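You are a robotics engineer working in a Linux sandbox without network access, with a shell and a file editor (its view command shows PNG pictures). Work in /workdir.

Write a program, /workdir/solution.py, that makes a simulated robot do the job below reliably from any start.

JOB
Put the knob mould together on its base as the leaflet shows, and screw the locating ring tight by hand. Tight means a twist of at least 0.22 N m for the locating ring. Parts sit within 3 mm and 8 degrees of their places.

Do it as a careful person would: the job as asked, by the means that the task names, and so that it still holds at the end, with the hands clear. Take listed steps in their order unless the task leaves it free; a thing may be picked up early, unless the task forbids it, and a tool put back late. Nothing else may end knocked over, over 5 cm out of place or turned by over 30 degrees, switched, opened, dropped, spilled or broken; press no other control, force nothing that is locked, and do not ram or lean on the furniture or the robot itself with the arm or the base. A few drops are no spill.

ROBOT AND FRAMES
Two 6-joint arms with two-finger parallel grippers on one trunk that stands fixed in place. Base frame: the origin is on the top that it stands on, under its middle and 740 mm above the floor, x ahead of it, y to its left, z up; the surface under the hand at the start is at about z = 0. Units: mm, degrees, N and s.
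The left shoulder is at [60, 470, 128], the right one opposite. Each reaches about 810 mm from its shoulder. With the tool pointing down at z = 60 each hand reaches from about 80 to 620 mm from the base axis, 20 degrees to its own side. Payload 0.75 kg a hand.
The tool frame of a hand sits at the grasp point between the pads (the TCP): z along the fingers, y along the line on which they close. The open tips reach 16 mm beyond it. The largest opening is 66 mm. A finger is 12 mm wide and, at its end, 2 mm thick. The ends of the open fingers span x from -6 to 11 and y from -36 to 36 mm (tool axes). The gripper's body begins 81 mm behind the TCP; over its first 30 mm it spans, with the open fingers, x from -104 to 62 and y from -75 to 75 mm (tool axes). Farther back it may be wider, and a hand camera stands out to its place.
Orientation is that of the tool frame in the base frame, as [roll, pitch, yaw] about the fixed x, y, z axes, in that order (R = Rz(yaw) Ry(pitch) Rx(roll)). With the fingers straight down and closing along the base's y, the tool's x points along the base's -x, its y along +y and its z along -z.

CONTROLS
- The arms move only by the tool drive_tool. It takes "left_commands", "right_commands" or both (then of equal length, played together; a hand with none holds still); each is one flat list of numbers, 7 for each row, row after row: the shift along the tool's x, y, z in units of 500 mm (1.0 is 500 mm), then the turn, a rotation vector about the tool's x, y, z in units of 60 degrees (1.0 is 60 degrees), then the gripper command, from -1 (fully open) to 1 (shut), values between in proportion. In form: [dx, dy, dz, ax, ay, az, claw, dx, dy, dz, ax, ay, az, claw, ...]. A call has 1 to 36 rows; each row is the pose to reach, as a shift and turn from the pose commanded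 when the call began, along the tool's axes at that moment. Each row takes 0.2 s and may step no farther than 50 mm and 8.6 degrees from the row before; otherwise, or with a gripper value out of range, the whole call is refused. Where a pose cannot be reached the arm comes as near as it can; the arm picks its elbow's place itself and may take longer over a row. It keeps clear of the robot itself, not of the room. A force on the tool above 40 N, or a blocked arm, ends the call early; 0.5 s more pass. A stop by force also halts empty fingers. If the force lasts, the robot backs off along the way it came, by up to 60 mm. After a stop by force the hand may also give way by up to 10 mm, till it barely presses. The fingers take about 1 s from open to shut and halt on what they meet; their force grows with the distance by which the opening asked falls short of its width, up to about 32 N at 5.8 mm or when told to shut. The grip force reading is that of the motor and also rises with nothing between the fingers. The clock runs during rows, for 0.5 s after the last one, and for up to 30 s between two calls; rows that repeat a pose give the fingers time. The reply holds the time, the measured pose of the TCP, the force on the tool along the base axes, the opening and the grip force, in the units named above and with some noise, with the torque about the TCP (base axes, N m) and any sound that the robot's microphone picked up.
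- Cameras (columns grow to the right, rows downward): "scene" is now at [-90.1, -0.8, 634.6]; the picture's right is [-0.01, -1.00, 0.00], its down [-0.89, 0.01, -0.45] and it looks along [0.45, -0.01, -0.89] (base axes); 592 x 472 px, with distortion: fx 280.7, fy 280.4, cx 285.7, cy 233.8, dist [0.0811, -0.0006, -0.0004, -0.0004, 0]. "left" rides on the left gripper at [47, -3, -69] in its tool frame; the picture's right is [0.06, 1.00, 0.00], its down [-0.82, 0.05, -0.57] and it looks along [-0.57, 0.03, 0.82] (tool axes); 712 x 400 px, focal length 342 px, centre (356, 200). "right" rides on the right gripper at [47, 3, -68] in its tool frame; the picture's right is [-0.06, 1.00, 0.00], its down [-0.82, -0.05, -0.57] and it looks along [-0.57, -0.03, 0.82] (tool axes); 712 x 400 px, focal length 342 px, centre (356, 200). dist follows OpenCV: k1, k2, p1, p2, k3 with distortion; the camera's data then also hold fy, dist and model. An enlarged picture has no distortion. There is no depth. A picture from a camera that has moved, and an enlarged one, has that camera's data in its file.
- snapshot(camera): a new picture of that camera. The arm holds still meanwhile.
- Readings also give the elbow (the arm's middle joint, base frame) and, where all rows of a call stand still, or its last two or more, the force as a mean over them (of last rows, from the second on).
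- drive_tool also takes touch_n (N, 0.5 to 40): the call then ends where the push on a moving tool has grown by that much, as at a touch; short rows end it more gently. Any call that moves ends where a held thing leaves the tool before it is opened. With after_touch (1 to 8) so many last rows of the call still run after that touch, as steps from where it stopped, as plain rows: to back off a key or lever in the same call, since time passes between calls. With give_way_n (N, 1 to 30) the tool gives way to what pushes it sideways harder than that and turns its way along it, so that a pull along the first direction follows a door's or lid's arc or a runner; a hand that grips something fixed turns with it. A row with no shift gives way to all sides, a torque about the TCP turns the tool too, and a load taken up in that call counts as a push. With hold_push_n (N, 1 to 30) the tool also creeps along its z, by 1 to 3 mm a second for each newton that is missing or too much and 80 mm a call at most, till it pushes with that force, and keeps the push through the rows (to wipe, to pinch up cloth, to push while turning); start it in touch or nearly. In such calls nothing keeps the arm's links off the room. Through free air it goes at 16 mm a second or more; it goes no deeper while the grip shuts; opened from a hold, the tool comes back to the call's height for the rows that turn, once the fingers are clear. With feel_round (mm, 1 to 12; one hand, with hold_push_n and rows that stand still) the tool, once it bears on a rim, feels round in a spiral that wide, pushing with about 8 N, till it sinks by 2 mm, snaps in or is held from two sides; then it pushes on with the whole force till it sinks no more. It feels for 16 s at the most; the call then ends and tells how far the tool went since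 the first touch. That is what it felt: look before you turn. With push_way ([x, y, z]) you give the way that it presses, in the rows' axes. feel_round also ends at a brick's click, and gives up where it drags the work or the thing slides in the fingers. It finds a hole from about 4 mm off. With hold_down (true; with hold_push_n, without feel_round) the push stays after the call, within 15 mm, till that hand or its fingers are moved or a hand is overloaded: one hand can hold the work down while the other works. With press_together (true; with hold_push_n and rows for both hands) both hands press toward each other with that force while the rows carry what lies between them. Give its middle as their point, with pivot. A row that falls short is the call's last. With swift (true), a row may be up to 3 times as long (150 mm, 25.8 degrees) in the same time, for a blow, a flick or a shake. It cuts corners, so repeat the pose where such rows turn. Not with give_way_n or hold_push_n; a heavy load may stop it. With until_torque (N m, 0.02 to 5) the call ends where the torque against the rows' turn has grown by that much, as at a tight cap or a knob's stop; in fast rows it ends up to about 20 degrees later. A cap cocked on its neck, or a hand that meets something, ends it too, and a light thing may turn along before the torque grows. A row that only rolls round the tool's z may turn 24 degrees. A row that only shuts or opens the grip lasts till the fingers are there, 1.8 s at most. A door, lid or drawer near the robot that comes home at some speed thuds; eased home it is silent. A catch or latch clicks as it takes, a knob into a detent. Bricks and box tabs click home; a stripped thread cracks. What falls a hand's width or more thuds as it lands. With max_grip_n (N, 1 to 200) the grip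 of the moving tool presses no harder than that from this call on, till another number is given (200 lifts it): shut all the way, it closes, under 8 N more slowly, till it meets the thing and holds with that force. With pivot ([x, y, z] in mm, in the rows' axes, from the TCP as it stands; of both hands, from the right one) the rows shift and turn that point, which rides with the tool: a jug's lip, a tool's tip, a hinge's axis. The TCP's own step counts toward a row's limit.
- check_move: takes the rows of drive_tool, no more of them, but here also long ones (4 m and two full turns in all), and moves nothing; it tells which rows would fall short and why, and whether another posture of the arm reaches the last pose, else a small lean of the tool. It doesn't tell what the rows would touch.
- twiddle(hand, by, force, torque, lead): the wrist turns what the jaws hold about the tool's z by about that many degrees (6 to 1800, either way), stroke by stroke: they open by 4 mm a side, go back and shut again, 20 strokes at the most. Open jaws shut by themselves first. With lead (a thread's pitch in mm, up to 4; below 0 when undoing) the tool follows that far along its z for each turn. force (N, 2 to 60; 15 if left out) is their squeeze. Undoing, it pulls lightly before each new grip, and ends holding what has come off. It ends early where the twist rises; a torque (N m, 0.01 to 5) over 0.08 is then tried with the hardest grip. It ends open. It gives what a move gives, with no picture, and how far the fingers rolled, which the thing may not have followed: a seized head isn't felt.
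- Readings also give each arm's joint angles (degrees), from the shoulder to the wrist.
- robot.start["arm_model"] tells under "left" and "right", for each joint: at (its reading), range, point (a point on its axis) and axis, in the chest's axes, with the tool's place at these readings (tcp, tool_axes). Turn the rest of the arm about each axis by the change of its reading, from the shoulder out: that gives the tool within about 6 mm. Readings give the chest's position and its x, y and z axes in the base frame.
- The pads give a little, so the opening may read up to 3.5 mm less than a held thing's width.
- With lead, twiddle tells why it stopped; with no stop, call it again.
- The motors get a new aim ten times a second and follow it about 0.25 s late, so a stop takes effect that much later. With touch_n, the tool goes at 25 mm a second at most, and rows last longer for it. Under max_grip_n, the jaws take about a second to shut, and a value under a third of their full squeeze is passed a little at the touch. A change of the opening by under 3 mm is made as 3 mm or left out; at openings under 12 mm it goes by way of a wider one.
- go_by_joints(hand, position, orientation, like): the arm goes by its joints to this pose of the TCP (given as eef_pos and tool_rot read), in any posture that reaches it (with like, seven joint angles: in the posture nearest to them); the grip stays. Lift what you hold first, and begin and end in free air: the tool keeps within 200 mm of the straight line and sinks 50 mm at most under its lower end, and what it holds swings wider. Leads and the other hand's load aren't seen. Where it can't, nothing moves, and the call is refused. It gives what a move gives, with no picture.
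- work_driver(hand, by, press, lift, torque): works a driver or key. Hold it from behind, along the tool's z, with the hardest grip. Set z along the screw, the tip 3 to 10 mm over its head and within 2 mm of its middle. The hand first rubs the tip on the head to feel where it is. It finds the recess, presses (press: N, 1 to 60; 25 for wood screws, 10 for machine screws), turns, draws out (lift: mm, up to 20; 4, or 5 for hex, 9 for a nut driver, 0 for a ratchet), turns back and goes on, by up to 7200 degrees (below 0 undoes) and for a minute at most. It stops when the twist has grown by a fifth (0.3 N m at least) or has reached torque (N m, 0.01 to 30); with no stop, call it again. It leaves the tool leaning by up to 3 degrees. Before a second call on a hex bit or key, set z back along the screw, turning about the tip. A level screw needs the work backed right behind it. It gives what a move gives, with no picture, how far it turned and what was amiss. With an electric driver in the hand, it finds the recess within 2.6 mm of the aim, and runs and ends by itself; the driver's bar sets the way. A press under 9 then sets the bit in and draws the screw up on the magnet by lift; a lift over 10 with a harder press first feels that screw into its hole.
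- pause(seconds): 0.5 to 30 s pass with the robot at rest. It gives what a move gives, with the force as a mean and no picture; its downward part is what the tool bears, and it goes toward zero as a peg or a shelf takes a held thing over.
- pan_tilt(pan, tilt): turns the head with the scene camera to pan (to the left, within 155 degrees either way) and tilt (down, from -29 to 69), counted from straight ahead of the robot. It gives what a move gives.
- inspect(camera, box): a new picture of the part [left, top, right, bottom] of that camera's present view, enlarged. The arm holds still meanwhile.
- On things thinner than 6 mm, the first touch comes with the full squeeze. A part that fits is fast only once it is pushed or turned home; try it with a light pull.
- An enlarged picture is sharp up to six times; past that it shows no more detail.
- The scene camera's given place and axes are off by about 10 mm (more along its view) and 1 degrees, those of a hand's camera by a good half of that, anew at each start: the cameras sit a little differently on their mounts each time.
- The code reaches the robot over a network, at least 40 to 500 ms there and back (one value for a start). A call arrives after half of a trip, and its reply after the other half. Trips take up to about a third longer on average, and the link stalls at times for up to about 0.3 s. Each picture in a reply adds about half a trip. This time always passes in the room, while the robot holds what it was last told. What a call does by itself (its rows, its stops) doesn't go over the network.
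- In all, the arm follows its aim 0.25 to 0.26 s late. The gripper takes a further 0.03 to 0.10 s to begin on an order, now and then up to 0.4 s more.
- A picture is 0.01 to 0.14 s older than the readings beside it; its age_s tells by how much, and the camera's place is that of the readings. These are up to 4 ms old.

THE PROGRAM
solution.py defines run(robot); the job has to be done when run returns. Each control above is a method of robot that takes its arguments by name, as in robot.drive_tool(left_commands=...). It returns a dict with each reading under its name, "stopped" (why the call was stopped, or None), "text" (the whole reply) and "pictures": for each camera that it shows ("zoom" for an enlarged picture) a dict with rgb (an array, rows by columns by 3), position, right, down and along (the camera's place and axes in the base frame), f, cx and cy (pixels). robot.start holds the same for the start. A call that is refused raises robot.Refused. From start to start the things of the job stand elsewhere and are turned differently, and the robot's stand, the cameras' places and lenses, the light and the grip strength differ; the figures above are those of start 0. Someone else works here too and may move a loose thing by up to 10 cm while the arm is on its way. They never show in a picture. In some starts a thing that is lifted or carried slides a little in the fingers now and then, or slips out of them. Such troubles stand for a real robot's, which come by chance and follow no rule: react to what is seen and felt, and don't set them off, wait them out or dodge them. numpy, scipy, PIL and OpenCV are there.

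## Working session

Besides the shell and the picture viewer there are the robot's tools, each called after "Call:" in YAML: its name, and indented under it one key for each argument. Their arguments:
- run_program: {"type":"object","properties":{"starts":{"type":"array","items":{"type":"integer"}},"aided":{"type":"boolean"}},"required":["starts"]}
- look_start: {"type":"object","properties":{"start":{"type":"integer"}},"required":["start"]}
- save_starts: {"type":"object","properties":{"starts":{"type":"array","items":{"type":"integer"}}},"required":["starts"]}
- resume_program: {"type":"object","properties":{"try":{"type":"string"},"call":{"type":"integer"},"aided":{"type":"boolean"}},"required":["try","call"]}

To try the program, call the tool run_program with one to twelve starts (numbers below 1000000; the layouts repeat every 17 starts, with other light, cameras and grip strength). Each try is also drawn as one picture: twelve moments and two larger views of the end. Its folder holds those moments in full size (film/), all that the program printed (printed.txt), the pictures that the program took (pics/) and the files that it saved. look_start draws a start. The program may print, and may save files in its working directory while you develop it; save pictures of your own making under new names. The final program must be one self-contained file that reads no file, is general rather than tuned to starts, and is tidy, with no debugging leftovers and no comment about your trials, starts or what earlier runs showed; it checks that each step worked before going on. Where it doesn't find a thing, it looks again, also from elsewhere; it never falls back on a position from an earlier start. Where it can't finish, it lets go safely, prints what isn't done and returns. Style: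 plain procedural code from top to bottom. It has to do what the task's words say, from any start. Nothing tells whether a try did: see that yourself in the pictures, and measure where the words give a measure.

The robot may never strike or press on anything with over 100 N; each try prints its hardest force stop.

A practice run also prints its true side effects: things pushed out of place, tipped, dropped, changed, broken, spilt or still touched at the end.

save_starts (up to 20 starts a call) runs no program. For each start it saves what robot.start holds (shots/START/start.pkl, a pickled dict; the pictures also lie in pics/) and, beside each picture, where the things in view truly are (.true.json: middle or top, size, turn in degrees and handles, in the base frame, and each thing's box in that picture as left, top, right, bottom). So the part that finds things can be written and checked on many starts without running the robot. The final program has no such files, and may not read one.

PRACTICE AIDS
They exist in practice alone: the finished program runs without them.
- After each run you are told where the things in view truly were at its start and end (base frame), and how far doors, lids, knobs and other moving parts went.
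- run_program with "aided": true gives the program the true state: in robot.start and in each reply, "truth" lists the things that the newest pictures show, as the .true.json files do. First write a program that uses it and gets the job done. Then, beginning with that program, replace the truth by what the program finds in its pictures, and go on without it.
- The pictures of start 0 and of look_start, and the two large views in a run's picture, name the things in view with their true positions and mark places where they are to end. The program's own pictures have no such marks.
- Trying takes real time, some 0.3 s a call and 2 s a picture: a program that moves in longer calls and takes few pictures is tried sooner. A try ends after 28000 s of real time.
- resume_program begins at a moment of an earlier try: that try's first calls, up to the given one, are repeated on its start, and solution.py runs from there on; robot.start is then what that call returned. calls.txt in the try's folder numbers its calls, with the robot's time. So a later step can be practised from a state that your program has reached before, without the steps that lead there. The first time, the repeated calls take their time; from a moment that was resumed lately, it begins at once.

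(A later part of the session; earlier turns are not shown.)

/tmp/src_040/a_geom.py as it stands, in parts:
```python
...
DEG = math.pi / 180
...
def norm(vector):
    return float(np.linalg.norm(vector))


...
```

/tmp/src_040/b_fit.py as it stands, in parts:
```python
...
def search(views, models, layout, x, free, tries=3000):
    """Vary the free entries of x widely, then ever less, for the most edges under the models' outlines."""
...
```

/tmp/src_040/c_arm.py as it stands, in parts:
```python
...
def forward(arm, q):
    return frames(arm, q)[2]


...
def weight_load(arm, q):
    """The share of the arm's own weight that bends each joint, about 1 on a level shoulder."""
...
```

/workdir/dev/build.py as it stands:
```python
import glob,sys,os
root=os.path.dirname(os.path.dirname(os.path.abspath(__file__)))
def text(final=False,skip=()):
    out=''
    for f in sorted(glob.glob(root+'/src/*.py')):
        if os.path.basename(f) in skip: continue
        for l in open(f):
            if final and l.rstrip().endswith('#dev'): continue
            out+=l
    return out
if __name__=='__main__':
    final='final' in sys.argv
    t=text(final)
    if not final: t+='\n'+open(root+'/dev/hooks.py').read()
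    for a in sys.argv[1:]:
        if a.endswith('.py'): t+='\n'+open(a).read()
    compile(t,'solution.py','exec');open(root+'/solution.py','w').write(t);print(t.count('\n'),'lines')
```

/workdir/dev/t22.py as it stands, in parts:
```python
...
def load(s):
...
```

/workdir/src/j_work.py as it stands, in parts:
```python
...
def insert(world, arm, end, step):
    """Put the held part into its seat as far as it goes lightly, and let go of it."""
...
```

```bash
cd /workdir; cp /tmp/final_037.py solution.py; grep -v "^  fit\|dumped\|checkpoint" runs/041_start117/out.txt | cut -c1-190 | head -70
```

```text
STEP 0
  FALLEN ejector plate 0.24 [0.24] [182. 122.  17.] 24 143
  FALLEN ejector plate 0.76 [0.99] [123. 168.   5.] 180 53
PLAN ejector plate left 10.4 [123. 168.  14.] [177. 322.  47.] [-98. -78. 135.  70.  32.  61.] [-19. -70. 123. -31.  84. 158.]
  feel 3 [ 0.3  0.3 -2.5] 5
  feel 6 [-1.  -0.3 -5.6] 8
  grip [0.82, 0.82, 0.82] [-0.   0.5 -0.2 -0.1  0.4 -0.2]
  grip [0.86, 0.86, 0.86, 0.47, 0.41, 0.43, 0.41] [-0.   0.1  0.1  0.1  0.  -0. ]
  lower -7 [ 1.5 -0.9 -0.6  0.3  0.   0.4] 24
NOT ALLOWED [-106.  -79.  139.   43.   74.   24.] left hand would fall short: row 34, 35, 36 (row 34: the arm would meet the robot's body; short by 4.0 mm and 0.0 degrees; no clear posture r
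PLAN ejector plate left 4.6 [178. 321.  47.] [ 110. -160.    0.] [-100.  -83.  138.   43.   70.   31.] [-79. -36.  65. -42.  31.  62.]
  feel 3 [-0.6 -0.7 -2.6] 5
  feel 6 [-0.9 -0.8 -6.2] 5
  grip [0.93, 0.93, 0.93, 0.54, 0.57, 0.54, 0.56] [ 0.  -0.3  0.5 -0.1  0.2  0.1]
  grip [0.91, 0.91, 0.91] [ 0. -0.  0. -0.  0.  0.]
  lower -7 [ 1.3 -1.5  0.6 -0.9 -0.5  0.1] 7
PLAN ejector plate right 0.8 [ 110. -162.    0.] [237. 109.  14.] [ 84. -82. 130. -12.  23.  24.] [ 71. -35.  51.   8.  55. -22.]
  grip [0.96, 0.96, 0.96] [ 0.1  0.1 -0.2  0.  -0.1 -0.1]
  miss [ 1.98 -1.02  7.69  0.07  0.42 -0.07] in hand [ 5.8 -0.1 21. ] [-19.9   0.2]
  miss [-0.13  0.52 -0.1   0.02  0.08  0.22] in hand [ 5.8 -0.1 21. ] [-19.9   0. ]
   >> stopped in row 4 (right hand): the arm was blocked; the commanded pose is now the measured one
Trying again: the right arm was stopped (stopped in row 4 (right hand): the arm was blocked; the commanded pose is now the measured one).
  grip [0.95, 0.95, 0.95] [-0.   0.2  0.1  2.   0.  -0.1]
  grip [0.96, 0.96, 0.96] [ 0.  -0.   0.1  0.  -0.1 -0. ]
  lower -8 [-1.2  4.  -1.3  1.   0.3 -0.1] 19
  MOULD [ 0.4  1.  -0.3  0.1  0.  -0. ] [np.float64(0.83), np.float64(0.82), np.float64(0.82), np.float64(0.83), np.float64(0.33)]
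PLAN ejector plate left 1.7 [ 110. -160.    0.] [237. 109.  14.] [-83. -26.  37. -10.  62.  30.] [-59. -69. 109. -18.  35.  45.]
  grip [0.88, 0.88, 0.88] [ 0.   0.1 -0.3  0.2  0.1 -0. ]
   >> stopped in row 3 (left hand): the force on the tool passed its limit at 40 N (the readings are from after the stop); the commanded pose is now the measured one
Trying again: the left arm was stopped (stopped in row 3 (left hand): the force on the tool passed its limit at 40 N (the readings are from after the stop); the commanded pose is now the mea
  grip [0.88, 0.88, 0.88] [ 0. -0. -0. -0.  0.  0.]
  grip [0.88, 0.88, 0.88] [-0.  0.  0. -0. -0. -0.]
  lower -6 [ 0.8 -1.9 -0.5 -0.5 -0.3  0.2] 14
  MOULD [ 0.5  0.8 -0.3  0.1  0.   0. ] [np.float64(0.85), np.float64(0.85), np.float64(0.85), np.float64(0.85), np.float64(0.31)]
PLAN ejector plate right 1.8 [ 111. -161.   -1.] [237. 109.  14.] [ 84. -82. 130. -12.  23.  23.] [ 71. -35.  51.   8.  55. -22.]
  grip [0.95, 0.95, 0.95] [ 0.1 -0.  -0.1  0.1 -0.2  0. ]
  miss [ 1.67  0.64  9.43  0.41  0.73 -0.07] in hand [ 6.6 -0.2 21.2] [-19.4   0.6]
  miss [ 0.44 -0.65 -0.41 -0.26 -0.17 -0.04] in hand [ 6.6 -0.1 21.1] [-19.4   0.6]
  miss [ 0.17  0.1   0.53 -0.02 -0.15 -0.03] in hand [ 6.6 -0.1 21.1] [-19.4   0.4]
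   >> stopped in row 4 (right hand): the arm was blocked; the commanded pose is now the measured one
Trying again: the right arm was stopped (stopped in row 4 (right hand): the arm was blocked; the commanded pose is now the measured one).
  grip [0.94, 0.94, 0.95] [-0.   0.6  0.   3.2  0.1 -0.3]
  grip [0.9, 0.9, 0.9] [ 0.  -0.   0.1 -0.  -0.1 -0. ]
  lower -10 [ 0.7  2.4 -3.1  0.8  0.2  0.1] 37
  MOULD [ 0.5  0.8 -0.2  0.1 -0.  -0. ] [np.float64(0.84), np.float64(0.84), np.float64(0.84), np.float64(0.84), np.float64(0.37)]
PLAN ejector plate right 2.6 [ 112. -161.    0.] [237. 109.  14.] [ 82. -78. 122.  -4.  36.  14.] [ 72. -26.  33.   3.  74. -18.]
  grip [0.92, 0.93] [ 0.1 -0.1 -0.4  0.2  0.  -0.1]
  miss [ 1.81 -1.21  7.27  0.09  0.43  0.13] in hand [ 7.1 -0.1 22.4] [-10.4   0. ]
  miss [-0.49  1.73  0.93 -2.56 -0.37 -0.1 ] in hand [ 7.6 -0.1 22.3] [-13.3   0.1]
   >> stopped in row 3 (right hand): the force on the tool passed its limit at 40 N (the readings are from after the stop); the commanded pose is now the measured one
Trying again: the right arm was stopped (stopped in row 3 (right hand): the force on the tool passed its limit at 40 N (the readings are from after the stop); the commanded pose is now the m
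  grip [0.92, 0.92, 0.92] [-0.   0.2  0.   1.2  0.  -0.1]
   >> stopped in row 8 (right hand): the force on the tool passed its limit at 40 N (the readings are from after the stop); the commanded pose is now the measured one
Clearing the hands again: the right arm was stopped (stopped in row 8 (right hand): the force on the tool passed its limit at 40 N (the readings are from after the stop); the commanded pose 
  grip [0.93, 0.93, 0.93] [ 0.1 -1.3  0.6 -9.9 -0.3  0.4]
   >> stopped in row 9 (right hand): the force on the tool passed its limit at 40 N (the readings are from after the stop); the commanded pose is now the measured one
Clearing the hands again: the right arm was stopped (stopped in row 9 (right hand): the force on the tool passed its limit at 40 N (the readings are from after the stop); the commanded pose 
  grip [0.94, 0.94, 0.94, 0.95] [ 0.   0.9  0.3  4.4 -0.1 -0.3]
   >> stopped in row 8 (right hand): the force on the tool passed its limit at 40 N (the readings are from after the stop); the commanded pose is now the measured one
Clearing the hands again: the right arm was stopped (stopped in row 8 (right hand): the force on the tool passed its limit at 40 N (the readings are from after the stop); the commanded pose 
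Traceback (most recent call last):
  File "solution.py", line 2396, in run
    do_step(world,STEPS[k],advance)
    ~~~~~~~^^^^^^^^^^^^^^^^^^^^^^^^
  File "solution.py", line 2328, in do_step
    raise Trouble(f'the {row[0]} could not be fitted')
<run_path>.Trouble: the ejector plate could not be fitted
FAILED the ejector plate could not be fitted
```

View /workdir/runs/041_start117/film.png

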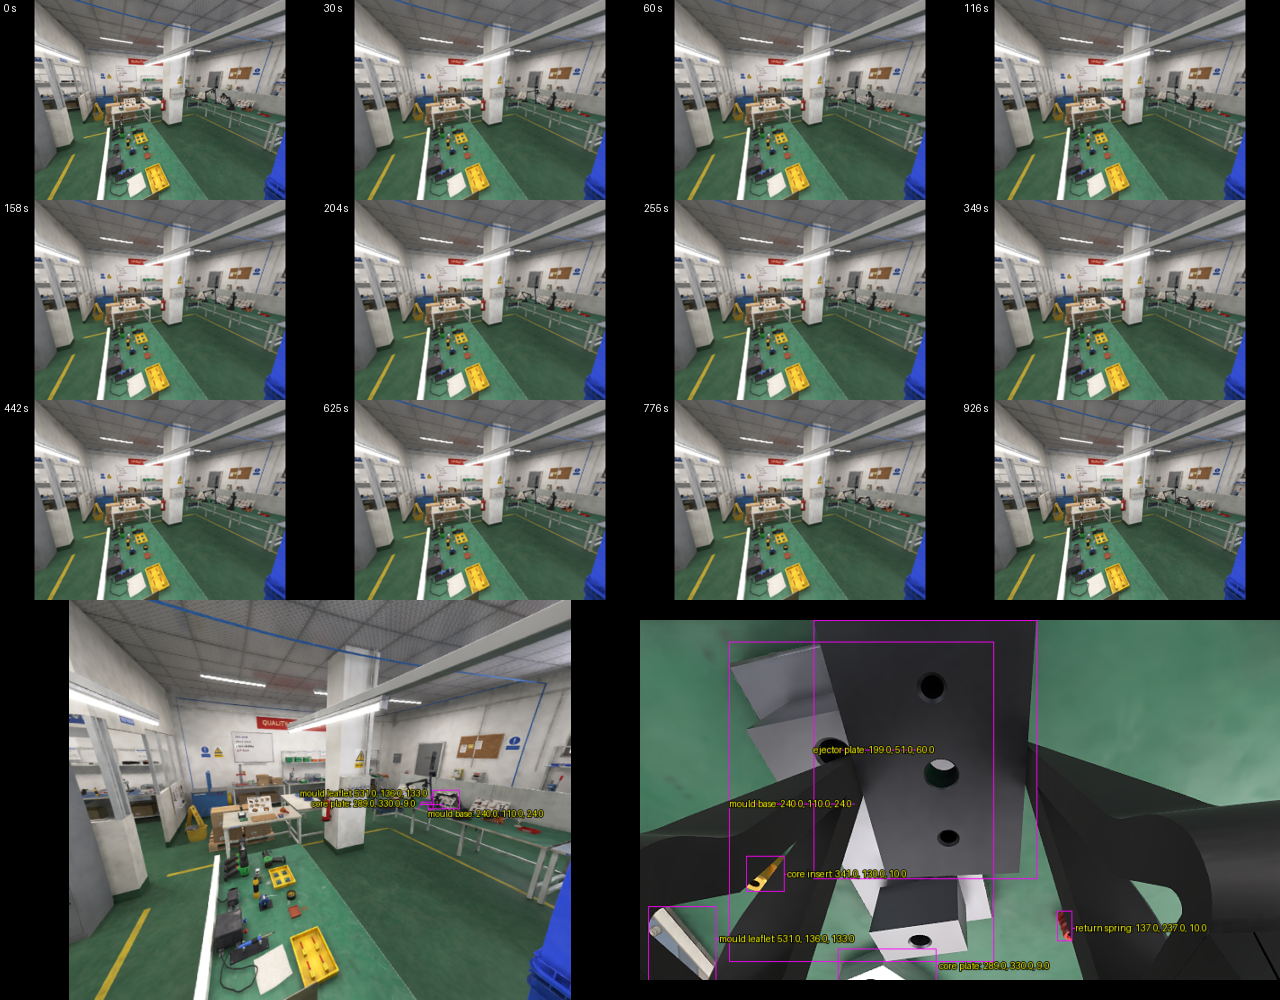

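```bash
cd /workdir; python - <<'E'
import glob,re,numpy as np
rows=[]
for f in sorted(glob.glob('runs/0[234]*_start*/out.txt')):
    L=open(f).read().split('\n')
    for i,l in enumerate(L):
        m=re.match(r'PLAN (\w+) plate (left|right) ([\d.]+) \[(.*?)\] \[(.*?)\] \[(.*?)\] \[(.*?)\]',l)
        if m:
            s=np.array([60,470 if m[2]=='left' else -470]);a,b,qa,qb=[np.array(re.findall(r'-?\d+\.?\d*',m[k]),float) for k in(4,5,6,7)]
            j=next((k for k in range(i+1,len(L)) if L[k].startswith(('PLAN','STEP'))),len(L))
            st=[x[20:75] for x in L[i:j] if '>> stopped' in x]
            rows.append((max(np.linalg.norm(a[:2]-s),np.linalg.norm(b[:2]-s)),round(np.linalg.norm(a[:2]-s)),round(np.linalg.norm(b[:2]-s)),m[1],m[2],f[5:-8],qa[1:3],qb[1:3],st[:1]))
rows.sort(key=lambda r:-r[0])
print(len(rows))
for r in rows[:32]: print(*r[1:])
print('stops below:',[(r[1:6],r[8]) for r in rows[32:] if r[8]])
E
python - <<'E'
import sys; sys.path.insert(0,'/workdir/dev')
print(open('/workdir/dev/layouts.py').read()[:700])
E
sed -n 1,100p /workdir/src/e_move.py
```

```text
219
190 632 ejector left 041_start117 [-83. 138.] [-36.  65.] []
632 402 ejector left 041_start117 [-26.  37.] [-69. 109.] [' 3 (left hand): the force on the tool passed its limit ']
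312 605 ejector right 041_start117 [-82. 130.] [-35.  51.] [' 4 (right hand): the arm was blocked; the commanded pos']
313 605 ejector right 041_start117 [-82. 130.] [-35.  51.] [' 4 (right hand): the arm was blocked; the commanded pos']
313 605 ejector right 041_start117 [-78. 122.] [-26.  33.] [' 3 (right hand): the force on the tool passed its limit']
595 572 ejector right 040_start116 [-36.  56.] [-42.  63.] []
581 579 ejector right 040_start118 [-40.  63.] [-40.  60.] []
196 560 ejector left 026_start43 [-90. 136.] [-38.  55.] [' 4 (left hand): the force on the tool passed its limit ']
195 559 ejector left 031_start60 [-90. 136.] [-38.  55.] [' 3 (left hand): the force on the tool passed its limit ']
198 559 ejector left 031_start60 [-84. 132.] [-44.  67.] []
277 559 core left 031_start60 [-82. 128.] [-40.  52.] []
455 559 cavity left 031_start60 [-58.  94.] [-48.  63.] []
196 559 ejector left 034_start60 [-90. 136.] [-38.  55.] []
277 559 core left 034_start60 [-82. 128.] [-40.  52.] []
455 559 cavity left 034_start60 [-58.  94.] [-48.  63.] []
266 556 ejector left 031_start59 [-85. 131.] [-39.  56.] []
358 556 core left 031_start59 [-69. 109.] [-41.  53.] []
450 556 cavity left 031_start59 [-55.  87.] [-42.  51.] []
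266 556 ejector left 034_start59 [-85. 131.] [-39.  56.] []
357 556 core left 034_start59 [-69. 110.] [-41.  53.] [' 6 (left hand): the force on the tool passed its limit ']
358 556 core left 034_start59 [-70. 113.] [-47.  66.] []
357 555 core left 033_start8 [-69. 110.] [-41.  53.] []
266 555 ejector left 036_start76 [-85. 131.] [-39.  56.] []
357 555 core left 036_start76 [-69. 110.] [-41.  53.] []
450 555 cavity left 036_start76 [-55.  87.] [-42.  51.] []
532 472 cavity left 040_start122 [-47.  75.] [-63.  88.] []
522 472 cavity left 036_start71 [-38.  57.] [-52.  69.] []
522 471 cavity left 031_start54 [-38.  57.] [-52.  69.] []
522 471 cavity left 034_start54 [-38.  58.] [-53.  69.] []
521 472 cavity left 040_start122 [-39.  58.] [-53.  69.] []
280 515 ejector left 036_start89 [-83. 129.] [-47.  70.] []
476 515 core left 036_start89 [-51.  81.] [-49.  68.] []
stops below: [((419, 515, 'cavity', 'left', '036_start89'), [' 8 (left hand): the held thing left the tool; the comma']), ((205, 472, 'ejector', 'left', '036_start71'), [' 7 (left hand): the held thing left the tool; the comma']), ((204, 472, 'ejector', 'left', '036_start71'), [' 14 (left hand): the held thing left the tool; the comm']), ((402, 353, 'core', 'left', '034_start59'), [' 3 (left hand): the force on the tool passed its limit ']), ((394, 348, 'core', 'left', '034_start59'), [' 3 (left hand): the force on the tool passed its limit ']), ((391, 345, 'core', 'left', '034_start59'), [' 4 (left hand): the force on the tool passed its limit '])]
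# true places seen in practice (None/missing = not reported)
L={
0:dict(base=(240,10),leaf=(553,-38,-98),ej=(193,216,9),core=(106,329,-161),cav=(382,236,-90),spring=[(385,-171),(245,-460)],insert=[(233,149),(323,-69)],bush=[(138,-226)],ring=[(384,-82)]),
1:dict(base=(290,110),leaf=(605,179,-93),core=(304,333,-87),cav=(408,360,-88),spring=[(296,-63)],insert=[(477,-143),(414,-351)],bush=[(375,220)],ring=[(121,-171)]),
2:dict(base=(190,60),leaf=(507,45,-96),ej=(29,249,-64),core=(170,291,87),cav=(311,178,76),spring=[(131,-86)],insert=[(430,-279),(188,-267)],bush=[(339,-132)],ring=[(128,-182)]),
3:dict(base=(290,60),leaf=(567,142,-98),core=(315,267,-57),cav=(393,70,93),spring=[(440,-149),(247,-24


# ---------------------------------------------------------------- moving the arms
# A joint stops short of its aim by a lag that depends on the way it last went. The aims lead by that lag.

def lags(arm, q):
    """Aim minus reading, for joints that go down (row 0) and up (row 1)."""
    _, shoulder, elbow, roll, _, _ = weight_load(arm, q)
    plate = arm['held'] is not None and arm['held']['kind'] not in ROUND
    return arm['lead'] + DEG * np.array(
        [[-0.15, -0.6 - 2.3 * shoulder - 0.5 * plate, -2.3 * elbow - 0.2 * plate, -0.15 - 8 * roll, -0.2, -0.2],
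         [0.15, 0.3 - 0.7 * shoulder - 0.25 * plate, -0.2 * plate, 0.15 - 8 * roll, 0.2, 0.2]])


def as_rows(arm, aims):
    """The argument that drives the tool through these joint aims; a turn may grow past half a circle."""
    back, rows, last = invert(forward(arm, arm['aim'])), [], np.zeros(3)
    for q in aims:
        step = to_vector(back @ forward(arm, q))
        long_way = step[3:] * (1 - 2 * math.pi / max(norm(step[3:]), 1e-6))
        last = min(step[3:], long_way, key=lambda twist: norm(twist - last))
        rows += [float(value) for value in (*step[:3] / 500, *last / (60 * DEG), arm['claw'])]
    return {arm['name'] + '_commands': rows}


def in_steps(arm, start, end, stride=45.0):
    """Joint values from start to end, so near each other that each can be a row."""
    tools = [forward(arm, start + (end - start) * t) for t in np.linspace(0, 1, 9)]
    steps = np.array([to_vector(invert(a) @ b) for a, b in zip(tools, tools[1:])])
    size = max(max(norm(step[:3]) / stride, norm(step[3:]) / (7.5 * DEG)) for step in steps)
    count = int(8 * size) + 1
    return [start + (end - start) * (k + 1) / count for k in range(count)]


def allowed(world, arm, waypoints):
    """Whether the robot would follow this way of true joint values."""
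    aims = [arm['aim']] + [q - joint_error(arm, q) for q in waypoints]
    path = [a + (b - a) * t for a, b in zip(aims, aims[1:]) for t in np.linspace(0, 1, 36 // len(waypoints) + 1)[1:]]
    try:
        text = world['robot'].check_move(**as_rows(arm, path))['text']
    except world['robot'].Refused as refusal:
        text = str(refusal)
    if 'every row' not in text: print('NOT ALLOWED', (waypoints[-1] / DEG).round(), text)  #dev
    return 'every row' in text


def release(arm, state):
    arm['held'].update(pose=held_pose(arm), state=state)
    arm['held'], arm['lead'] = None, arm['own lead']


def check_grip(arm):
    thing = arm['held']
    if thing and not -4.5 < arm['width'] - thing['girth'] < 1.5:
        release(arm, 'lost')
        thing['pose'][2, 3] = 0
        raise Trouble(f"the {thing['kind']} is not between the fingers")


def send(world, arm, aims, **options):
    """Drive through these joint aims."""
    aims = [q for start, end in zip([arm['aim']] + aims, aims) for q in in_steps(arm, start, end, 48.0)]
    for first in range(0, len(aims), 36):
        some = aims[first:first + 36]
        rows = as_rows(arm, some)
        if abs(some[-1] - arm['aim']).max() > 2 * DEG and 'every row' not in world['robot'].check_move(**rows)['text']:
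            print(world['robot'].check_move(**rows)['text'][:200])  #dev
            raise Trouble(f"the {arm['name']} arm cannot go that way")
        reply = world['robot'].drive_tool(**rows, **options)
        before = arm['read']  #dev
        take_readings(world, reply)
        LOG.append((arm['name'], arm['held'] and arm['held']['kind'], arm['aim'], np.array(some), before, arm['read'], reply[arm['name'] + '_ft_force'], reply[arm['name'] + '_ft_torque']))  #dev
        arm['aim'] = arm['read'] + lags(arm, arm['read']).mean(0) if reply['stopped'] else some[-1]
        odd(reply)  #dev
        check_grip(arm)
        if reply['stopped']:
            raise Trouble(f"the {arm['name']} arm was stopped ({reply['stopped']})")


def steer(world, arm, path, nudge=False, learn=True):
    """Follow a path of true joint values. A nudge of the wrist makes the robot take up even a tiny change."""
    aims, last, began = [], arm['read'], arm['read']
    way, aim = np.zeros(6, int), arm['aim']
    for q in path:
        read = q - joint_error(arm, q)
        moves = abs(read - last) > 0.02 * DEG
        turned = moves & (way != np.sign(read - last))
        way = np.where(moves, np.sign(read - last), way).astype(int)
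        if turned.any() and len(path) > 1:
            aims.append(np.where(turned, last + lags(arm, last)[(way > 0) * 1, range(6)], aim))
        aim = np.where(moves, read + lags(arm, read)[(way > 0) * 1, range(6)], aim)
        aims.append(aim)
        last = np.where(moves, read, last)
    if nudge:
        aim = np.where(way == 0, last + lags(arm, last).mean(0), aim)
        aims[-1], way[5] = aim, way[5] or 1
        aim[5] = last[5] + lags(arm, last)[int(way[5] > 0), 5]
        aims.insert(-1, aim - (0, 0, 0, 0, 0, way[5] * 2 * DEG))
    send(world, arm, aims + [aim] * 2)
    if learn:
```

```bash
cd /workdir; cat src/c_arm.py; sed -n 100,190p src/e_move.py; python - <<'E'
import sys; sys.path.insert(0,'/workdir/dev')
from layouts import L
import numpy as np
for k,v in L.items(): print(k,v['base'],[(n,v[n][:2],round(np.hypot(v[n][0]-60,v[n][1]-470))) for n in('ej','core','cav') if v.get(n)])
E
```

```text
# ---------------------------------------------------------------- arm kinematics
# Joints: waist, shoulder, elbow, forearm roll, wrist pitch, wrist roll.

JOINT_LOW = np.array([-150, -165, 16, -110, 14, -165]) * DEG
JOINT_HIGH = np.array([150, -12, 150, 110, 121, 165]) * DEG


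def frames(arm, q):
    """The frames at the elbow, the wrist and the tool."""
    elbow = shift(*arm['shoulder']) @ turn(2, q[0]) @ turn(1, q[1]) @ shift(arm['upper']) @ turn(1, q[2])
    wrist = elbow @ turn(0, q[3]) @ shift(arm['fore']) @ turn(1, q[4])
    return elbow, wrist, wrist @ turn(0, q[5]) @ shift(arm['hand']) @ turn(1, math.pi / 2)


def forward(arm, q):
    return frames(arm, q)[2]


def inverse(arm, tool):
    """Joints for a tool pose; out of reach, the arm comes out stretched toward it."""
    wrist = tool[:3, 3] - arm['hand'] * tool[:3, 2] - arm['shoulder']
    upper, fore = arm['upper'], arm['fore']
    elbow = math.acos(min(1.0, max(-1.0, (wrist @ wrist - upper ** 2 - fore ** 2) / (2 * upper * fore))))
    shoulder = -math.atan2(wrist[2], math.hypot(wrist[0], wrist[1])) \
        - math.atan2(fore * math.sin(elbow), upper + fore * math.cos(elbow))
    rest = (turn(2, heading(wrist)) @ turn(1, shoulder + elbow)).T @ tool @ turn(1, -math.pi / 2)
    return np.array([heading(wrist), shoulder, elbow, math.atan2(rest[1, 0], -rest[2, 0]),
                     math.acos(min(1.0, max(-1.0, rest[0, 0]))), math.atan2(rest[0, 1], rest[0, 2])])


def joint_room(q):
    """How far the joints are from their limits; below zero they are beyond."""
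    return float(min((q - JOINT_LOW).min(), (JOINT_HIGH - q).min()))


def weight_load(arm, q):
    """The share of the arm's own weight that bends each joint, about 1 on a level shoulder."""
    elbow, wrist, tool = frames(arm, q)
    out = np.array([math.cos(q[0]), math.sin(q[0]), 0.0])
    hand = 0.8 * (carry(tool, (-10, 0, -100)) - wrist[:3, 3])
    fore = hand + 1.3 * (wrist[:3, 3] - elbow[:3, 3])
    upper = fore + 2.2 * (elbow[:3, 3] - arm['shoulder'])
    moment = np.cross(UP, hand)
    return np.array([0, upper @ out, fore @ out, moment @ elbow[:3, 0], moment @ wrist[:3, 1], 0]) / 1000


def joint_error(arm, q):
    """True joints minus read joints."""
    return arm['offset'] + arm['give'] * weight_load(arm, q)


def true_tool(arm):
    return forward(arm, arm['q'])


def held_pose(arm):
    return arm['sway'] @ true_tool(arm) @ arm['grip']


def other_arm(world, arm):
    return world['arms']['right' if arm['side'] > 0 else 'left']


def reported_camera(picture):
    left, _, right = np.linalg.svd(np.c_[picture['right'], picture['down'], picture['along']])
    return pose(left @ right, picture['position'])


def reported_tool(reply, name):
    return pose(Rotation.from_euler('xyz', reply[name + '_tool_rot'], degrees=True).as_matrix(),
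                reply[name + '_eef_pos'])


def take_readings(world, reply):
    for name, arm in world['arms'].items():
        arm['read'] = inverse(arm, reported_tool(reply, name))
        arm['q'] = arm['read'] + joint_error(arm, arm['read'])
        arm['width'] = reply[name + '_width']
        arm['force'], arm['twist'] = reply[name + '_ft_force'][2], reply[name + '_ft_torque'][2]
    world['clock'] = reply['clock']  #dev


def new_arm(start, name):
    model = start['arm_model'][name]
    points = np.array(model['point'])
    picture = start['pictures'][name]
    mount = invert(reported_tool(start, name)) @ reported_camera(picture)
    return {'name': name, 'side': 1 if name == 'left' else -1,
            'shoulder': points[1] + start['chest position'],
            'upper': norm(points[3] - points[1]), 'fore': norm(points[5] - points[3]),
            'hand': norm(np.array(model['tcp']) - points[5]),
            'lens': {'f': picture['f'], 'centre': np.array([picture['cx'], picture['cy']]),
                     'size': np.array(picture['rgb'].shape[1::-1])},
            'offset': np.zeros(6), 'give': np.zeros(6), 'mount': mount,
            'lead': np.zeros((2, 6)), 'aim': None, 'claw': -1.0, 'held': None, 'sway': np.eye(4), 'scans': 0}

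    if learn:
        moved = way * (arm['read'] - began) > 0.1 * DEG
        miss = aim - arm['read'] - lags(arm, arm['read'])[(way > 0) * 1, range(6)]
        for joint in np.flatnonzero(way):
            if moved[joint] or nudge:
                arm['lead'][int(way[joint] > 0), joint] += np.clip(miss[joint], -DEG, DEG) * (0.7 if nudge else 0.4)
        if not arm['held']:  # a greater lag comes from touching something
            arm['lead'][:, :3] = np.clip(arm['lead'][:, :3], -0.5 * DEG, 0.5 * DEG)


def go_home(world, arm):
    """The robot's own move to the home pose, which also makes its commanded pose known again."""
    arm['aim'] = arm['home'] - joint_error(arm, arm['home'])
    tool = forward(arm, arm['aim'])
    angles = Rotation.from_matrix(tool[:3, :3]).as_euler('xyz', degrees=True)
    take_readings(world, world['robot'].go_by_joints(hand=arm['name'], position=tool[:3, 3].tolist(),
                                                     orientation=angles.tolist()))


def glide(world, arm, waypoints):
    """Go by the joints through free air."""
    aims, last = [arm['aim']], arm['read']
    for q in waypoints:
        read = q - joint_error(arm, q)
        start, end = aims[-1], read + lags(arm, read)[(read > last) * 1, range(6)]
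        count = int(1.6 * len(in_steps(arm, start, end, 25.0 if arm['held'] else 42.0))) + 2
        aims += [start + (end - start) * (1 - math.cos(angle)) / 2 for angle in np.linspace(0, math.pi, count + 1)[1:]]
        last = read
    arm['sway'] = np.eye(4)
    send(world, arm, aims[1:] + aims[-1:] * 2)


def straight(arm, tool, stride):
    """Joint values along the straight line to a tool pose."""
    start = true_tool(arm)
    step = to_vector(invert(start) @ tool)
    count = int(max(norm(step[:3]) / stride, norm(step[3:]) / (4 * DEG))) + 1
    return [inverse(arm, start @ from_vector(step * (k + 1) / count)) for k in range(count)]


def slide(world, arm, tool, stride=12.0, learn=True):
    steer(world, arm, straight(arm, tool, stride), learn=learn)


def settle(world, arm, tool, tip=np.zeros(3), tolerance=0.4, rounds=7):
    """Bring a point of the tool to its place. What is left of a miss to the side is made up by the wrist,
    whose joints give the finest steps. Returns that miss."""
    goal = carry(tool, tip)
    for attempt in range(rounds + 1):
        now = true_tool(arm)
        miss, twist = goal - carry(now, tip), to_vector(tool @ invert(now))[3:]
        rough = abs(miss[2]) > 1.2 or norm(miss[:2]) > 2.5 or norm(twist[:2]) > 1.2 * DEG
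        if VERBOSE: print('   settle', miss.round(2), (twist / DEG).round(2))  #dev
        if attempt == rounds or not rough and norm(miss[:2]) < tolerance and abs(twist[2]) < tolerance * 0.8 * DEG:
            return norm(miss[:2])
        q = inverse(arm, tool)
        if not rough:
            nudged = [forward(arm, arm['q'] + 1e-4 * unit) for unit in np.eye(6)[3:]]
            slopes = [np.r_[(carry(t, tip) - carry(now, tip))[:2], to_vector(t @ invert(now))[5]] for t in nudged]
            q = arm['q'] + np.r_[0, 0, 0, np.linalg.solve(np.transpose(slopes), np.r_[miss[:2], twist[2]]) * 1e-4]
        steer(world, arm, [q], nudge=True)


WIDE_OPEN = 67


def set_jaws(world, arm, width):
    arm['claw'] = float(np.clip(1 - 2 * width / WIDE_OPEN, -1, 1))
    send(world, arm, [arm['aim']] * 3)


def roll_wrist(world, arm, angle, **options):
    send(world, arm, [arm['aim'] + (0, 0, 0, 0, 0, angle)] * 2, **options)


def relax(world, arm):
    """Stop pushing, and stay."""
    send(world, arm, [arm['read'] + lags(arm, arm['read']).mean(0)] * 2)


# How far the aim of each joint must lead for each N mm that it is to exert.
SOFTNESS = np.array([0.3, 0.22, 0.16, 0.8, 0.25, 3.0]) * DEG / 1000


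def pressing(arm, q, point, force):
    """The joints to steer to, so that a point of the tool that rests at q pushes with this force."""
    here = carry(forward(arm, q), point)
    levers = np.array([carry(forward(arm, q + 1e-4 * unit), point) - here for unit in np.eye(6)]) / 1e-4
    return q + SOFTNESS * (levers @ force)
0 (240, 10) [('ej', (193, 216), 287), ('core', (106, 329), 148), ('cav', (382, 236), 398)]
1 (290, 110) [('core', (304, 333), 280), ('cav', (408, 360), 365)]
2 (190, 60) [('ej', (29, 249), 223), ('core', (170, 291), 210), ('cav', (311, 178), 385)]
3 (290, 60) [('core', (315, 267), 326), ('cav', (393, 70), 520)]
4 (290, 10) [('ej', (159, 209), 279), ('core', (429, 166), 478), ('cav', (464, 345), 423)]
5 (240, 110) [('core', (232, 324), 226), ('cav', (361, 326), 334)]
6 (290, 260) [('ej', (160, 254), 238), ('core', (238, 602), 222), ('cav', (474, 580), 428)]
7 (240, 10) [('ej', (143, 299), 190), ('core', (253, 241), 299), ('cav', (429, 341), 391)]
8 (290, -40) [('core', (343, 243), 363), ('cav', (425, 196), 456)]
9 (290, -40) [('core', (255, 270), 279), ('cav', (482, 292), 458)]
10 (290, 60) [('core', (262, 326), 248), ('cav', (432, 398), 379)]
11 (240, 10) [('core', (254, 352), 227), ('cav', (362, 188), 413)]
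12 (290, 160) [('ej', (197, 346), 185), ('core', (327, 398), 277), ('cav', (458, 481), 398)]
13 (240, 60) [('ej', (21, 217), 256), ('core', (197, 325), 199), ('cav', (354, 323), 329)]
14 (290, 60) [('core', (315, 304), 304), ('cav', (523, 367), 474)]
15 (240, 110) [('core', (289, 330), 268), ('cav', (479, 407), 424)]
16 (290, 60) [('ej', (164, 158), 329), ('core', (230, 330), 220), ('cav', (405, 278), 395)]
```

```bash
cd /workdir; cat > dev/t57.py <<'E'
import sys,pickle,glob,re
sys.path.insert(0,'/workdir/dev')
import build
exec(build.text(True))
k,w=pickle.load(open('runs/040_start117/w_00_trouble_278.pkl','rb'))
arm=w['arms']['left'];print(arm['upper'],arm['fore'],arm['hand'])
rows=[]
for f in sorted(glob.glob('runs/0[234]*_start*/out.txt')):
    L=open(f).read().split('\n')
    for i,l in enumerate(L):
        m=re.match(r'PLAN (\w+) plate (left|right) ([\d.]+) \[(.*?)\] \[(.*?)\] \[(.*?)\] \[(.*?)\]',l)
        if m and f>'runs/031':
            a,b,qa,qb=[np.array(re.findall(r'-?\d+\.?\d*',m[k]),float) for k in(4,5,6,7)]
            j=next((k for k in range(i+1,len(L)) if L[k].startswith(('PLAN','STEP'))),len(L))
            st=[x[20:65] for x in L[i:j] if '>> stopped' in x and 'left the' not in x]
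            v=[(round(float(weight_load(arm,q*DEG)[1]),3),round(float(norm((forward(arm,q*DEG)[:3,3]-arm['shoulder'])[:2])))) for q in(qa,qb)]
            rows.append((max(x+0.5*r/1000 for x,r in v),v,m[1],m[2],f[5:-8],st[:1]))
rows.sort(key=lambda r:-r[0])
for r in rows[:34]: print(round(r[0],3),*r[1:])
E
python dev/t57.py; grep -n "PLAN ejector" -A12 runs/031_start60/out.txt | grep -v " fit0" | cut -c1-150 | head -20; ls runs/041_start117/*.pkl runs/031_start60/*.pkl | head -30 | tr '\n' ' '; grep -n "LOG" dev/hooks.py
```

```text
305.91611595337696 300.03556455860365 199.7056333707189
1.333 [(1.018, 629), (0.569, 396)] ejector left 041_start117 [' 3 (left hand): the force on the tool passed ']
1.314 [(0.442, 314), (1.012, 604)] ejector right 041_start117 [' 3 (right hand): the force on the tool passed']
1.261 [(0.388, 310), (0.959, 605)] ejector right 041_start117 [' 4 (right hand): the arm was blocked; the com']
1.261 [(0.388, 310), (0.959, 605)] ejector right 041_start117 [' 4 (right hand): the arm was blocked; the com']
1.249 [(0.279, 187), (0.936, 626)] ejector left 041_start117 []
1.239 [(0.943, 592), (0.896, 571)] ejector right 040_start116 []
1.203 [(0.261, 196), (0.923, 560)] ejector left 031_start60 [' 3 (left hand): the force on the tool passed ']
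1.203 [(0.261, 196), (0.923, 560)] ejector left 034_start60 []
1.201 [(0.909, 579), (0.913, 576)] ejector right 040_start118 []
1.197 [(0.379, 275), (0.917, 559)] core left 031_start60 []
1.197 [(0.379, 275), (0.917, 559)] core left 034_start60 []
1.194 [(0.35, 267), (0.916, 556)] ejector left 031_start59 []
1.194 [(0.349, 267), (0.916, 556)] ejector left 034_start59 []
1.194 [(0.35, 267), (0.916, 556)] ejector left 036_start76 []
1.187 [(0.551, 360), (0.909, 556)] core left 031_start59 []
1.187 [(0.546, 353), (0.909, 556)] core left 033_start8 []
1.187 [(0.546, 353), (0.909, 556)] core left 034_start59 [' 6 (left hand): the force on the tool passed ']
1.187 [(0.546, 353), (0.909, 556)] core left 036_start76 []
1.183 [(0.73, 453), (0.905, 555)] cavity left 031_start59 []
1.183 [(0.73, 453), (0.905, 555)] cavity left 036_start76 []
1.169 [(0.906, 525), (0.793, 472)] cavity left 031_start54 []
1.169 [(0.906, 525), (0.793, 472)] cavity left 036_start71 []
1.163 [(0.9, 525), (0.788, 476)] cavity left 040_start122 []
1.162 [(0.902, 520), (0.787, 473)] cavity left 034_start54 []
1.153 [(0.31, 199), (0.874, 557)] ejector left 031_start60 []
1.138 [(0.695, 452), (0.859, 558)] cavity left 031_start60 []
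1.138 [(0.695, 452), (0.859, 558)] cavity left 034_start60 []
1.135 [(0.529, 357), (0.858, 553)] core left 034_start59 []
1.097 [(0.375, 280), (0.838, 517)] ejector left 036_start89 []
1.095 [(0.831, 529), (0.687, 466)] cavity left 040_start122 []
1.089 [(0.373, 277), (0.834, 511)] ejector left 031_start55 []
1.089 [(0.373, 277), (0.834, 511)] ejector left 034_start55 []
1.085 [(0.778, 477), (0.828, 513)] core left 031_start55 []
1.085 [(0.778, 477), (0.828, 513)] core left 034_start55 []
3:PLAN ejector plate left 1.3 [147. 295.   0.] [289. -40.  14.] [ -73.  -90.  136.   12.   49. -127.] [-64. -38.  55.  -5.  64.  27.]
4-  grip [0.92, 0.92, 0.92] [ 0.  -0.3  0.1 -0.  -0.  -0.2]
5-  miss [ 0.41  0.54  4.    0.16  0.22 -0.5 ] in hand [ 3.3  0.1 20.7] [-9.8 -0.1]
6-  miss [ 0.28 -0.08  0.32  0.04 -0.33 -0.17] in hand [ 3.2  0.1 20.8] [-9.8 -0.6]
7-   >> stopped in row 3 (left hand): the force on the tool passed its limit at 40 N (the readings are from after the stop); the commanded pose is now
8-Trying again: the left arm was stopped (stopped in row 3 (left hand): the force on the tool passed its limit at 40 N (the readings are from after th
9-   checkpoint w_00_trouble_344.pkl
10-  grip [0.93, 0.93, 0.93] [-0.1  0.1  0.1  0.5  0.5 -0.1]
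11-  grip [0.91, 0.91, 0.91] [-0.  0.  0.  0. -0.  0.]
12-  lower -6 [ 0.2  1.4 -0.6  0.5  0.1 -0.1] 33
13-  MOULD [ 0.8 -0.7  0.7  0.  -0.2  0.1] [np.float64(0.79), np.float64(0.79), np.float64(0.79), np.float64(0.79), np.float64(0.33)]
14:PLAN ejector plate left 1.3 [145. 291.   1.] [289. -40.  14.] [ -81.  -84.  132.   19.   56. -140.] [-63. -44.  67. -12.  50.  34.]
15-  grip [0.89, 0.9, 0.89] [ 0.   0.1  0.3 -0.  -0.  -0.2]
16-  miss [ 0.76  1.64  7.06  0.1   0.04 -0.43] in hand [ 5.8  0.  20.4] [-19.5   0.1]
17-  miss [-0.    0.07  0.49  0.04 -0.09  0.1 ] in hand [ 5.8  0.  20.4] [-19.5   0.1]
18-  duck [-0.4  1.1  2.2 -6.   0.  -0. ] -6
19-  duck [-1.1  1.2 -6.4 -0.3  0.2  0.1] -5
20-  duck [-0.7  0.7 -8.1 -0.2  0.2  0.2] -5
21-  miss [-0.8   0.41 -0.96 -0.09  0.53  0.25] in hand [ 5.7  0.  20.4] [-19.4  -0.1]
22-  miss [ 0.21 -0.08 -0.61 -0.2   0.15 -0.09] in hand [ 5.7  0.  20.4] [-19.4  -0.2]
runs/031_start60/w_00_step_284.pkl runs/031_start60/w_00_trouble_344.pkl runs/031_start60/w_01_step_487.pkl runs/031_start60/w_02_step_559.pkl runs/031_start60/w_03_step_638.pkl runs/031_start60/w_04_step_714.pkl runs/031_start60/w_05_step_792.pkl runs/031_start60/w_06_step_862.pkl runs/031_start60/w_07_step_932.pkl runs/031_start60/w_08_step_1020.pkl runs/031_start60/w_09_step_1144.pkl runs/031_start60/w_10_step_1271.pkl runs/031_start60/w_11_step_1342.pkl runs/031_start60/w_12_step_1452.pkl runs/031_start60/w_13_screw_1536.pkl runs/031_start60/w_13_step_1511.pkl runs/041_start117/views1.pkl runs/041_start117/views2.pkl runs/041_start117/views3.pkl runs/041_start117/w_00_trouble_579.pkl runs/041_start117/w_00_trouble_661.pkl runs/041_start117/w_00_trouble_769.pkl runs/041_start117/w_00_trouble_891.pkl 17:LOG=[]
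```

```bash
cd /workdir; cat dev/synth_main.py | cut -c1-220; cat dev/t51.py dev/seeds.txt; grep -h "in hand" runs/03[146]_start*/out.txt runs/040_start*/out.txt -B0 | wc -l; python - <<'E'
import glob,re,collections
c=collections.Counter()
for f in sorted(glob.glob('/workdir/runs/0[34]*_start*/out.txt')):
    kind=None
    for l in open(f):
        if l.startswith('PLAN'): kind=l.split()[1] if 'plate' in l else None
        m=re.search(r'in hand \[.*?\] \[\s*(-?[\d.]+)',l)
        if m and kind: c[kind,round(float(m[1])/10)*10]+=1;kind=None
print(sorted(c.items()))
E
```

```text
# kinematic dry run of the whole job on made-up layouts; only check_move is real
import copy
REAL={}
def make_layout(seed,proto):
    r=np.random.default_rng(seed);w=copy.deepcopy(proto)
    for a in w['arms'].values():
        a['offset']=np.zeros(6);a['give']=np.zeros(6);a['q']=a['read']=a['aim']=a['home'].copy();a['width']=66
    bx=r.choice([190,240,290],p=[.12,.35,.53]);by=r.choice([-90,-40,10,60,110,160,210,260],p=[.04,.13,.2,.27,.17,.08,.05,.06])
    w['base']={'pose':shift(bx,by),'kind':'base','model':BASE,'state':'fitted'};w['things']=[w['base']];w['unknown']=[]
    yaw=r.uniform(-10,10)*DEG
    w['tall']=w['tall'][:4]+placed(shift(bx+r.uniform(245,322),by+r.uniform(-100,85))@turn(2,yaw)@shift(-96),[LEAFLET])\
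        +placed(shift(bx+348-96,by-620),[LEAFLET])+[box(bx+10,bx+110,by-930,by-780,0,270)]
    rack=new_thing('rack',shift(bx+65,by-265));w['things'].append(rack)
    for kind,ys in(('ejector pin',(100,50)),('guide pillar',(-50,-100))):
        w['things']+=[new_thing(kind,rack['pose']@shift(0,y,4)) for y in ys]
    feet=[f for a in w['arms'].values() for f in a['foot']]
    for kind,nom in(('ejector plate',(-130,230)),('core plate',(0,250)),('cavity plate',(130,250)),('spring',0),('spring',0),('core insert',0),('core insert',0),('sprue bush',0),('locating ring',0)):
        for k in range(5000):
            if nom: p=np.array(nom)+r.uniform(-110,110,2)*(1,1 if r.random()<.8 else 2.2)
            else: p=np.array([r.uniform(-215,245),r.uniform(-470,130)])
            t=new_thing(kind,shift(bx+p[0],by+p[1])@turn(2,r.uniform(0,6.28)*(kind not in ROUND)))
            S=placed(t['pose'],t['model']['solids'])
            reach=min(norm((t['pose'][:3,3]-a['shoulder'])[:2]) for a in w['arms'].values())
            if t['pose'][0,3]>20 and 145<reach<610 and clearance(S,w['tall'])>21 and clearance(S,feet)>14 and clearance(S,thing_solids(w,[rack]))>18 and clearance(S,placed(rack['pose'],rack['model']['solids']))>5: break
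        w['things'].append(t)
    return w
class Robo:
    Refused=type('R',(Exception,),{})
ASKED=[0]
def allowed(world,arm,waypoints):
    ends=[arm['aim']]+list(waypoints)
    path=[a+(b-a)*t for a,b in zip(ends,ends[1:]) for t in np.linspace(0,1,9)[1:]]
    if REAL.get('robot') is None: return True
    real=REAL['world']['arms'][arm['name']]
    path=[a+(b-a)*t for a,b in zip([real['aim']]+list(waypoints),waypoints) for t in np.linspace(0,1,36//len(waypoints)+1)[1:]]
    tools=[forward(arm,q)[:3,3] for q in path]
    if min(norm((p-arm['shoulder'])[:2]) for p in tools)>300 and min(norm(p[:2]) for p in tools)>260: return True
    ASKED[0]+=1
    try: text=REAL['robot'].check_move(**as_rows(real,path))['text']
    except REAL['robot'].Refused as e: text=str(e)
    return 'every row' in text
def lags(arm,q): return np.zeros((2,6))
NOTES=[]
def send(world,arm,aims,**o):
    aims=[q for a,b in zip([arm['aim']]+aims,aims) for q in in_steps(arm,a,b,25.)]
    around=surroundings(world,arm,[REAL.get('target')])
    for q in aims:
        g=room(arm,arm_solids(arm,q,arm['width'])[:],around)
        if g<REAL['gap'][0]: REAL['gap']=(round(g,1),sys._getframe(1).f_code.co_name,sys._getframe(3).f_code.co_name)
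        if joint_room(q)<-1*DEG: NOTES.append('limit')
    arm['aim']=arm['read']=arm['q']=aims[-1];arm['force']=0
def set_jaws(world,arm,width):
    arm['claw']=float(np.clip(1-2*width/67,-1,1));t=REAL.get('target')
    arm['width']=min(width,66) if width>0 else (t['girth'] if t and not REAL.get('press') else 0)
def go_home(world,arm): arm['aim']=arm['read']=arm['q']=arm['home'].copy()
def settle(world,arm,tool,*a): send(world,arm,[inverse(arm,tool)]);return 0
def close_look(world,arm,thing,d): REAL['target']=thing
def see_grip(w,a): pass
def measure_held(w,a): return True
def bear_down(*a): return 0
def lower(world,arm,end): slide(world,arm,tool_for(arm,end));return 0
def snap(world,arm,*a): return {'camera':np.eye(4)}
def aligned(v,*a): return v
def find_mould(w): pass
def find_again(w,t): t['state']='loose'
def height_in_seat(world,thing,step,watcher=None):
    if not watcher and next(look_at(world,carry(step['seat'],(0,0,10)),110),None) is None: NOTES.append('nolook')
    REAL['target']=thing
    if thing['kind'] in PUSH_FITS and not thing.get('pressed'): thing['pressed']=1;thing['pose']=step['seat']@shift(z=5);return 5
    return step['rest'] if not thing.get('screwed') else 0
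def screw_down(world,arm,centre,binds):
    for roll in(-125,125,0):
        q=inverse(arm,shift(*centre)@tool_axes(0,0));q[5]=roll*DEG;send(world,arm,[q])
    REAL['target']['screwed']=1
_ph,_dr,_ma,_th=press_home,drag,move_aside,take_hold
def press_home(*a):
    REAL['press']=1
    try: _ph(*a)
    finally: REAL['press']=0
def drag(w,p): NOTES.append('drag');_dr(w,p)
def move_aside(w,p): NOTES.append('relay');_ma(w,p)
def take_hold(w,p):
    if p['cost']>8: NOTES.append(f"cost{p['cost']:.0f}")
    _th(w,p)
def checkpoint(*a): pass
def one_layout(seed,proto,log):
    import io
    w=make_layout(seed,proto);w['robot']=Robo();t0=time.process_time();out=[];ASKED[0]=0
    for t in w['things'][6:]:
        REAL['gap']=(99,);REAL['target']=None
        if next(look_at(w,middle(t),80,200+extent(t)/2),None) is None: out.append(f"{t['kind']} cannot be looked at {t['pose'][:2,3].round()}")
    for k,row in enumerate(STEPS+STEPS[-1:]):
        REAL['gap']=(99,);NOTES.clear();buf=io.StringIO();ok=True
        where=[t['pose'][:2,3].round().astype(int).tolist() for t in of_kind(w,row[0],'loose')]
        with contextlib.redirect_stdout(buf):
            try: do_step(w,row,advance if k<13 else screw_tight)
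            except Trouble: ok=False
        tr=sorted({l for l in buf.getvalue().split('\n') if l.startswith(('Trying','Clearing'))})
        if NOTES or tr or not ok or REAL['gap'][0]<-1: out.append(f"{k} {row[0]} {where} {sorted(set(NOTES))} {tr} gap {REAL['gap'] if REAL['gap'][0]<-1 else ''} {'' if ok else 'FAILED'}")
        if not ok:
            with contextlib.redirect_stdout(buf):
                try: park_both(w)
                except Trouble: break
            for t in of_kind(w,row[0],'loose')[:1]: t.update(pose=new_step(w,*row)['seat'],state='fitted')
    print(f"L{seed} base {w['base']['pose'][:2,3]} cpu {time.process_time()-t0:.0f} asked {ASKED[0]}",*out,sep='\n   ',file=log,flush=True)
def proto_world():
    import glob
    w=pickle.load(open(glob.glob('/workdir/runs/036_start68/w_00_step*')[0],'rb'))[1];w['sights']=[];return w
def run(robot):
    log=open('out.txt','w')
    REAL['robot']=robot;arms={n:new_arm(robot.start,n) for n in('left','right')};proto=proto_world()
    REAL['world']=w={'arms':arms,'robot':robot}
    for n,a in arms.items():
        a['aim']=proto['arms'][n]['home'];tool=forward(a,a['aim'])
        robot.go_by_joints(hand=n,position=tool[:3,3].tolist(),orientation=Rotation.from_matrix(tool[:3,:3]).as_euler('xyz',degrees=True).tolist())
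    jobs=open('/workdir/dev/seeds.txt').read().split()
    for seed in jobs:
        try: os.mkdir(f'/tmp/synth/{seed}')
        except FileExistsError: continue
        try: one_layout(int(seed),proto,log)
        except Exception: traceback.print_exc(file=log)
import sys;sys.path.insert(0,'/workdir/dev')
import build
exec(build.text()+open('/workdir/dev/hooks.py').read()+open('/workdir/dev/synth_main.py').read())
P=proto_world()
for s in sys.argv[1:]: one_layout(int(s),P,sys.stdout)
222 78 58 84 47 225 127
240
241
242
243
244
245
246
247
248
249
250
251
252
253
254
255
256
257
258
259
260
261
262
263
264
265
266
267
268
269
270
271
272
273
274
275
276
277
278
279
280
281
282
283
284
285
286
287
288
289
290
291
292
293
294
295
296
297
298
299
300
301
302
303
304
305
306
307
308
309
310
311
312
313
314
315
316
317
318
319
320
321
322
323
324
325
326
327
328
329
330
331
332
333
334
335
336
337
338
339
340
341
342
343
344
345
346
347
348
349
350
351
352
353
354
355
356
357
358
359
360
361
362
363
364
365
366
367
368
369
370
371
372
373
374
375
376
377
378
379
380
381
382
383
384
385
386
387
388
389
390
391
392
393
394
395
396
397
398
399
400
401
402
403
404
405
406
407
408
409
410
411
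412
413
414
415
416
417
418
419
2502
[(('cavity', -30), 1), (('cavity', -20), 9), (('cavity', -10), 25), (('cavity', 0), 3), (('core', -10), 35), (('core', 0), 3), (('ejector', -20), 5), (('ejector', -10), 33), (('ejector', 0), 5), (('ejector', 20), 1)]
```

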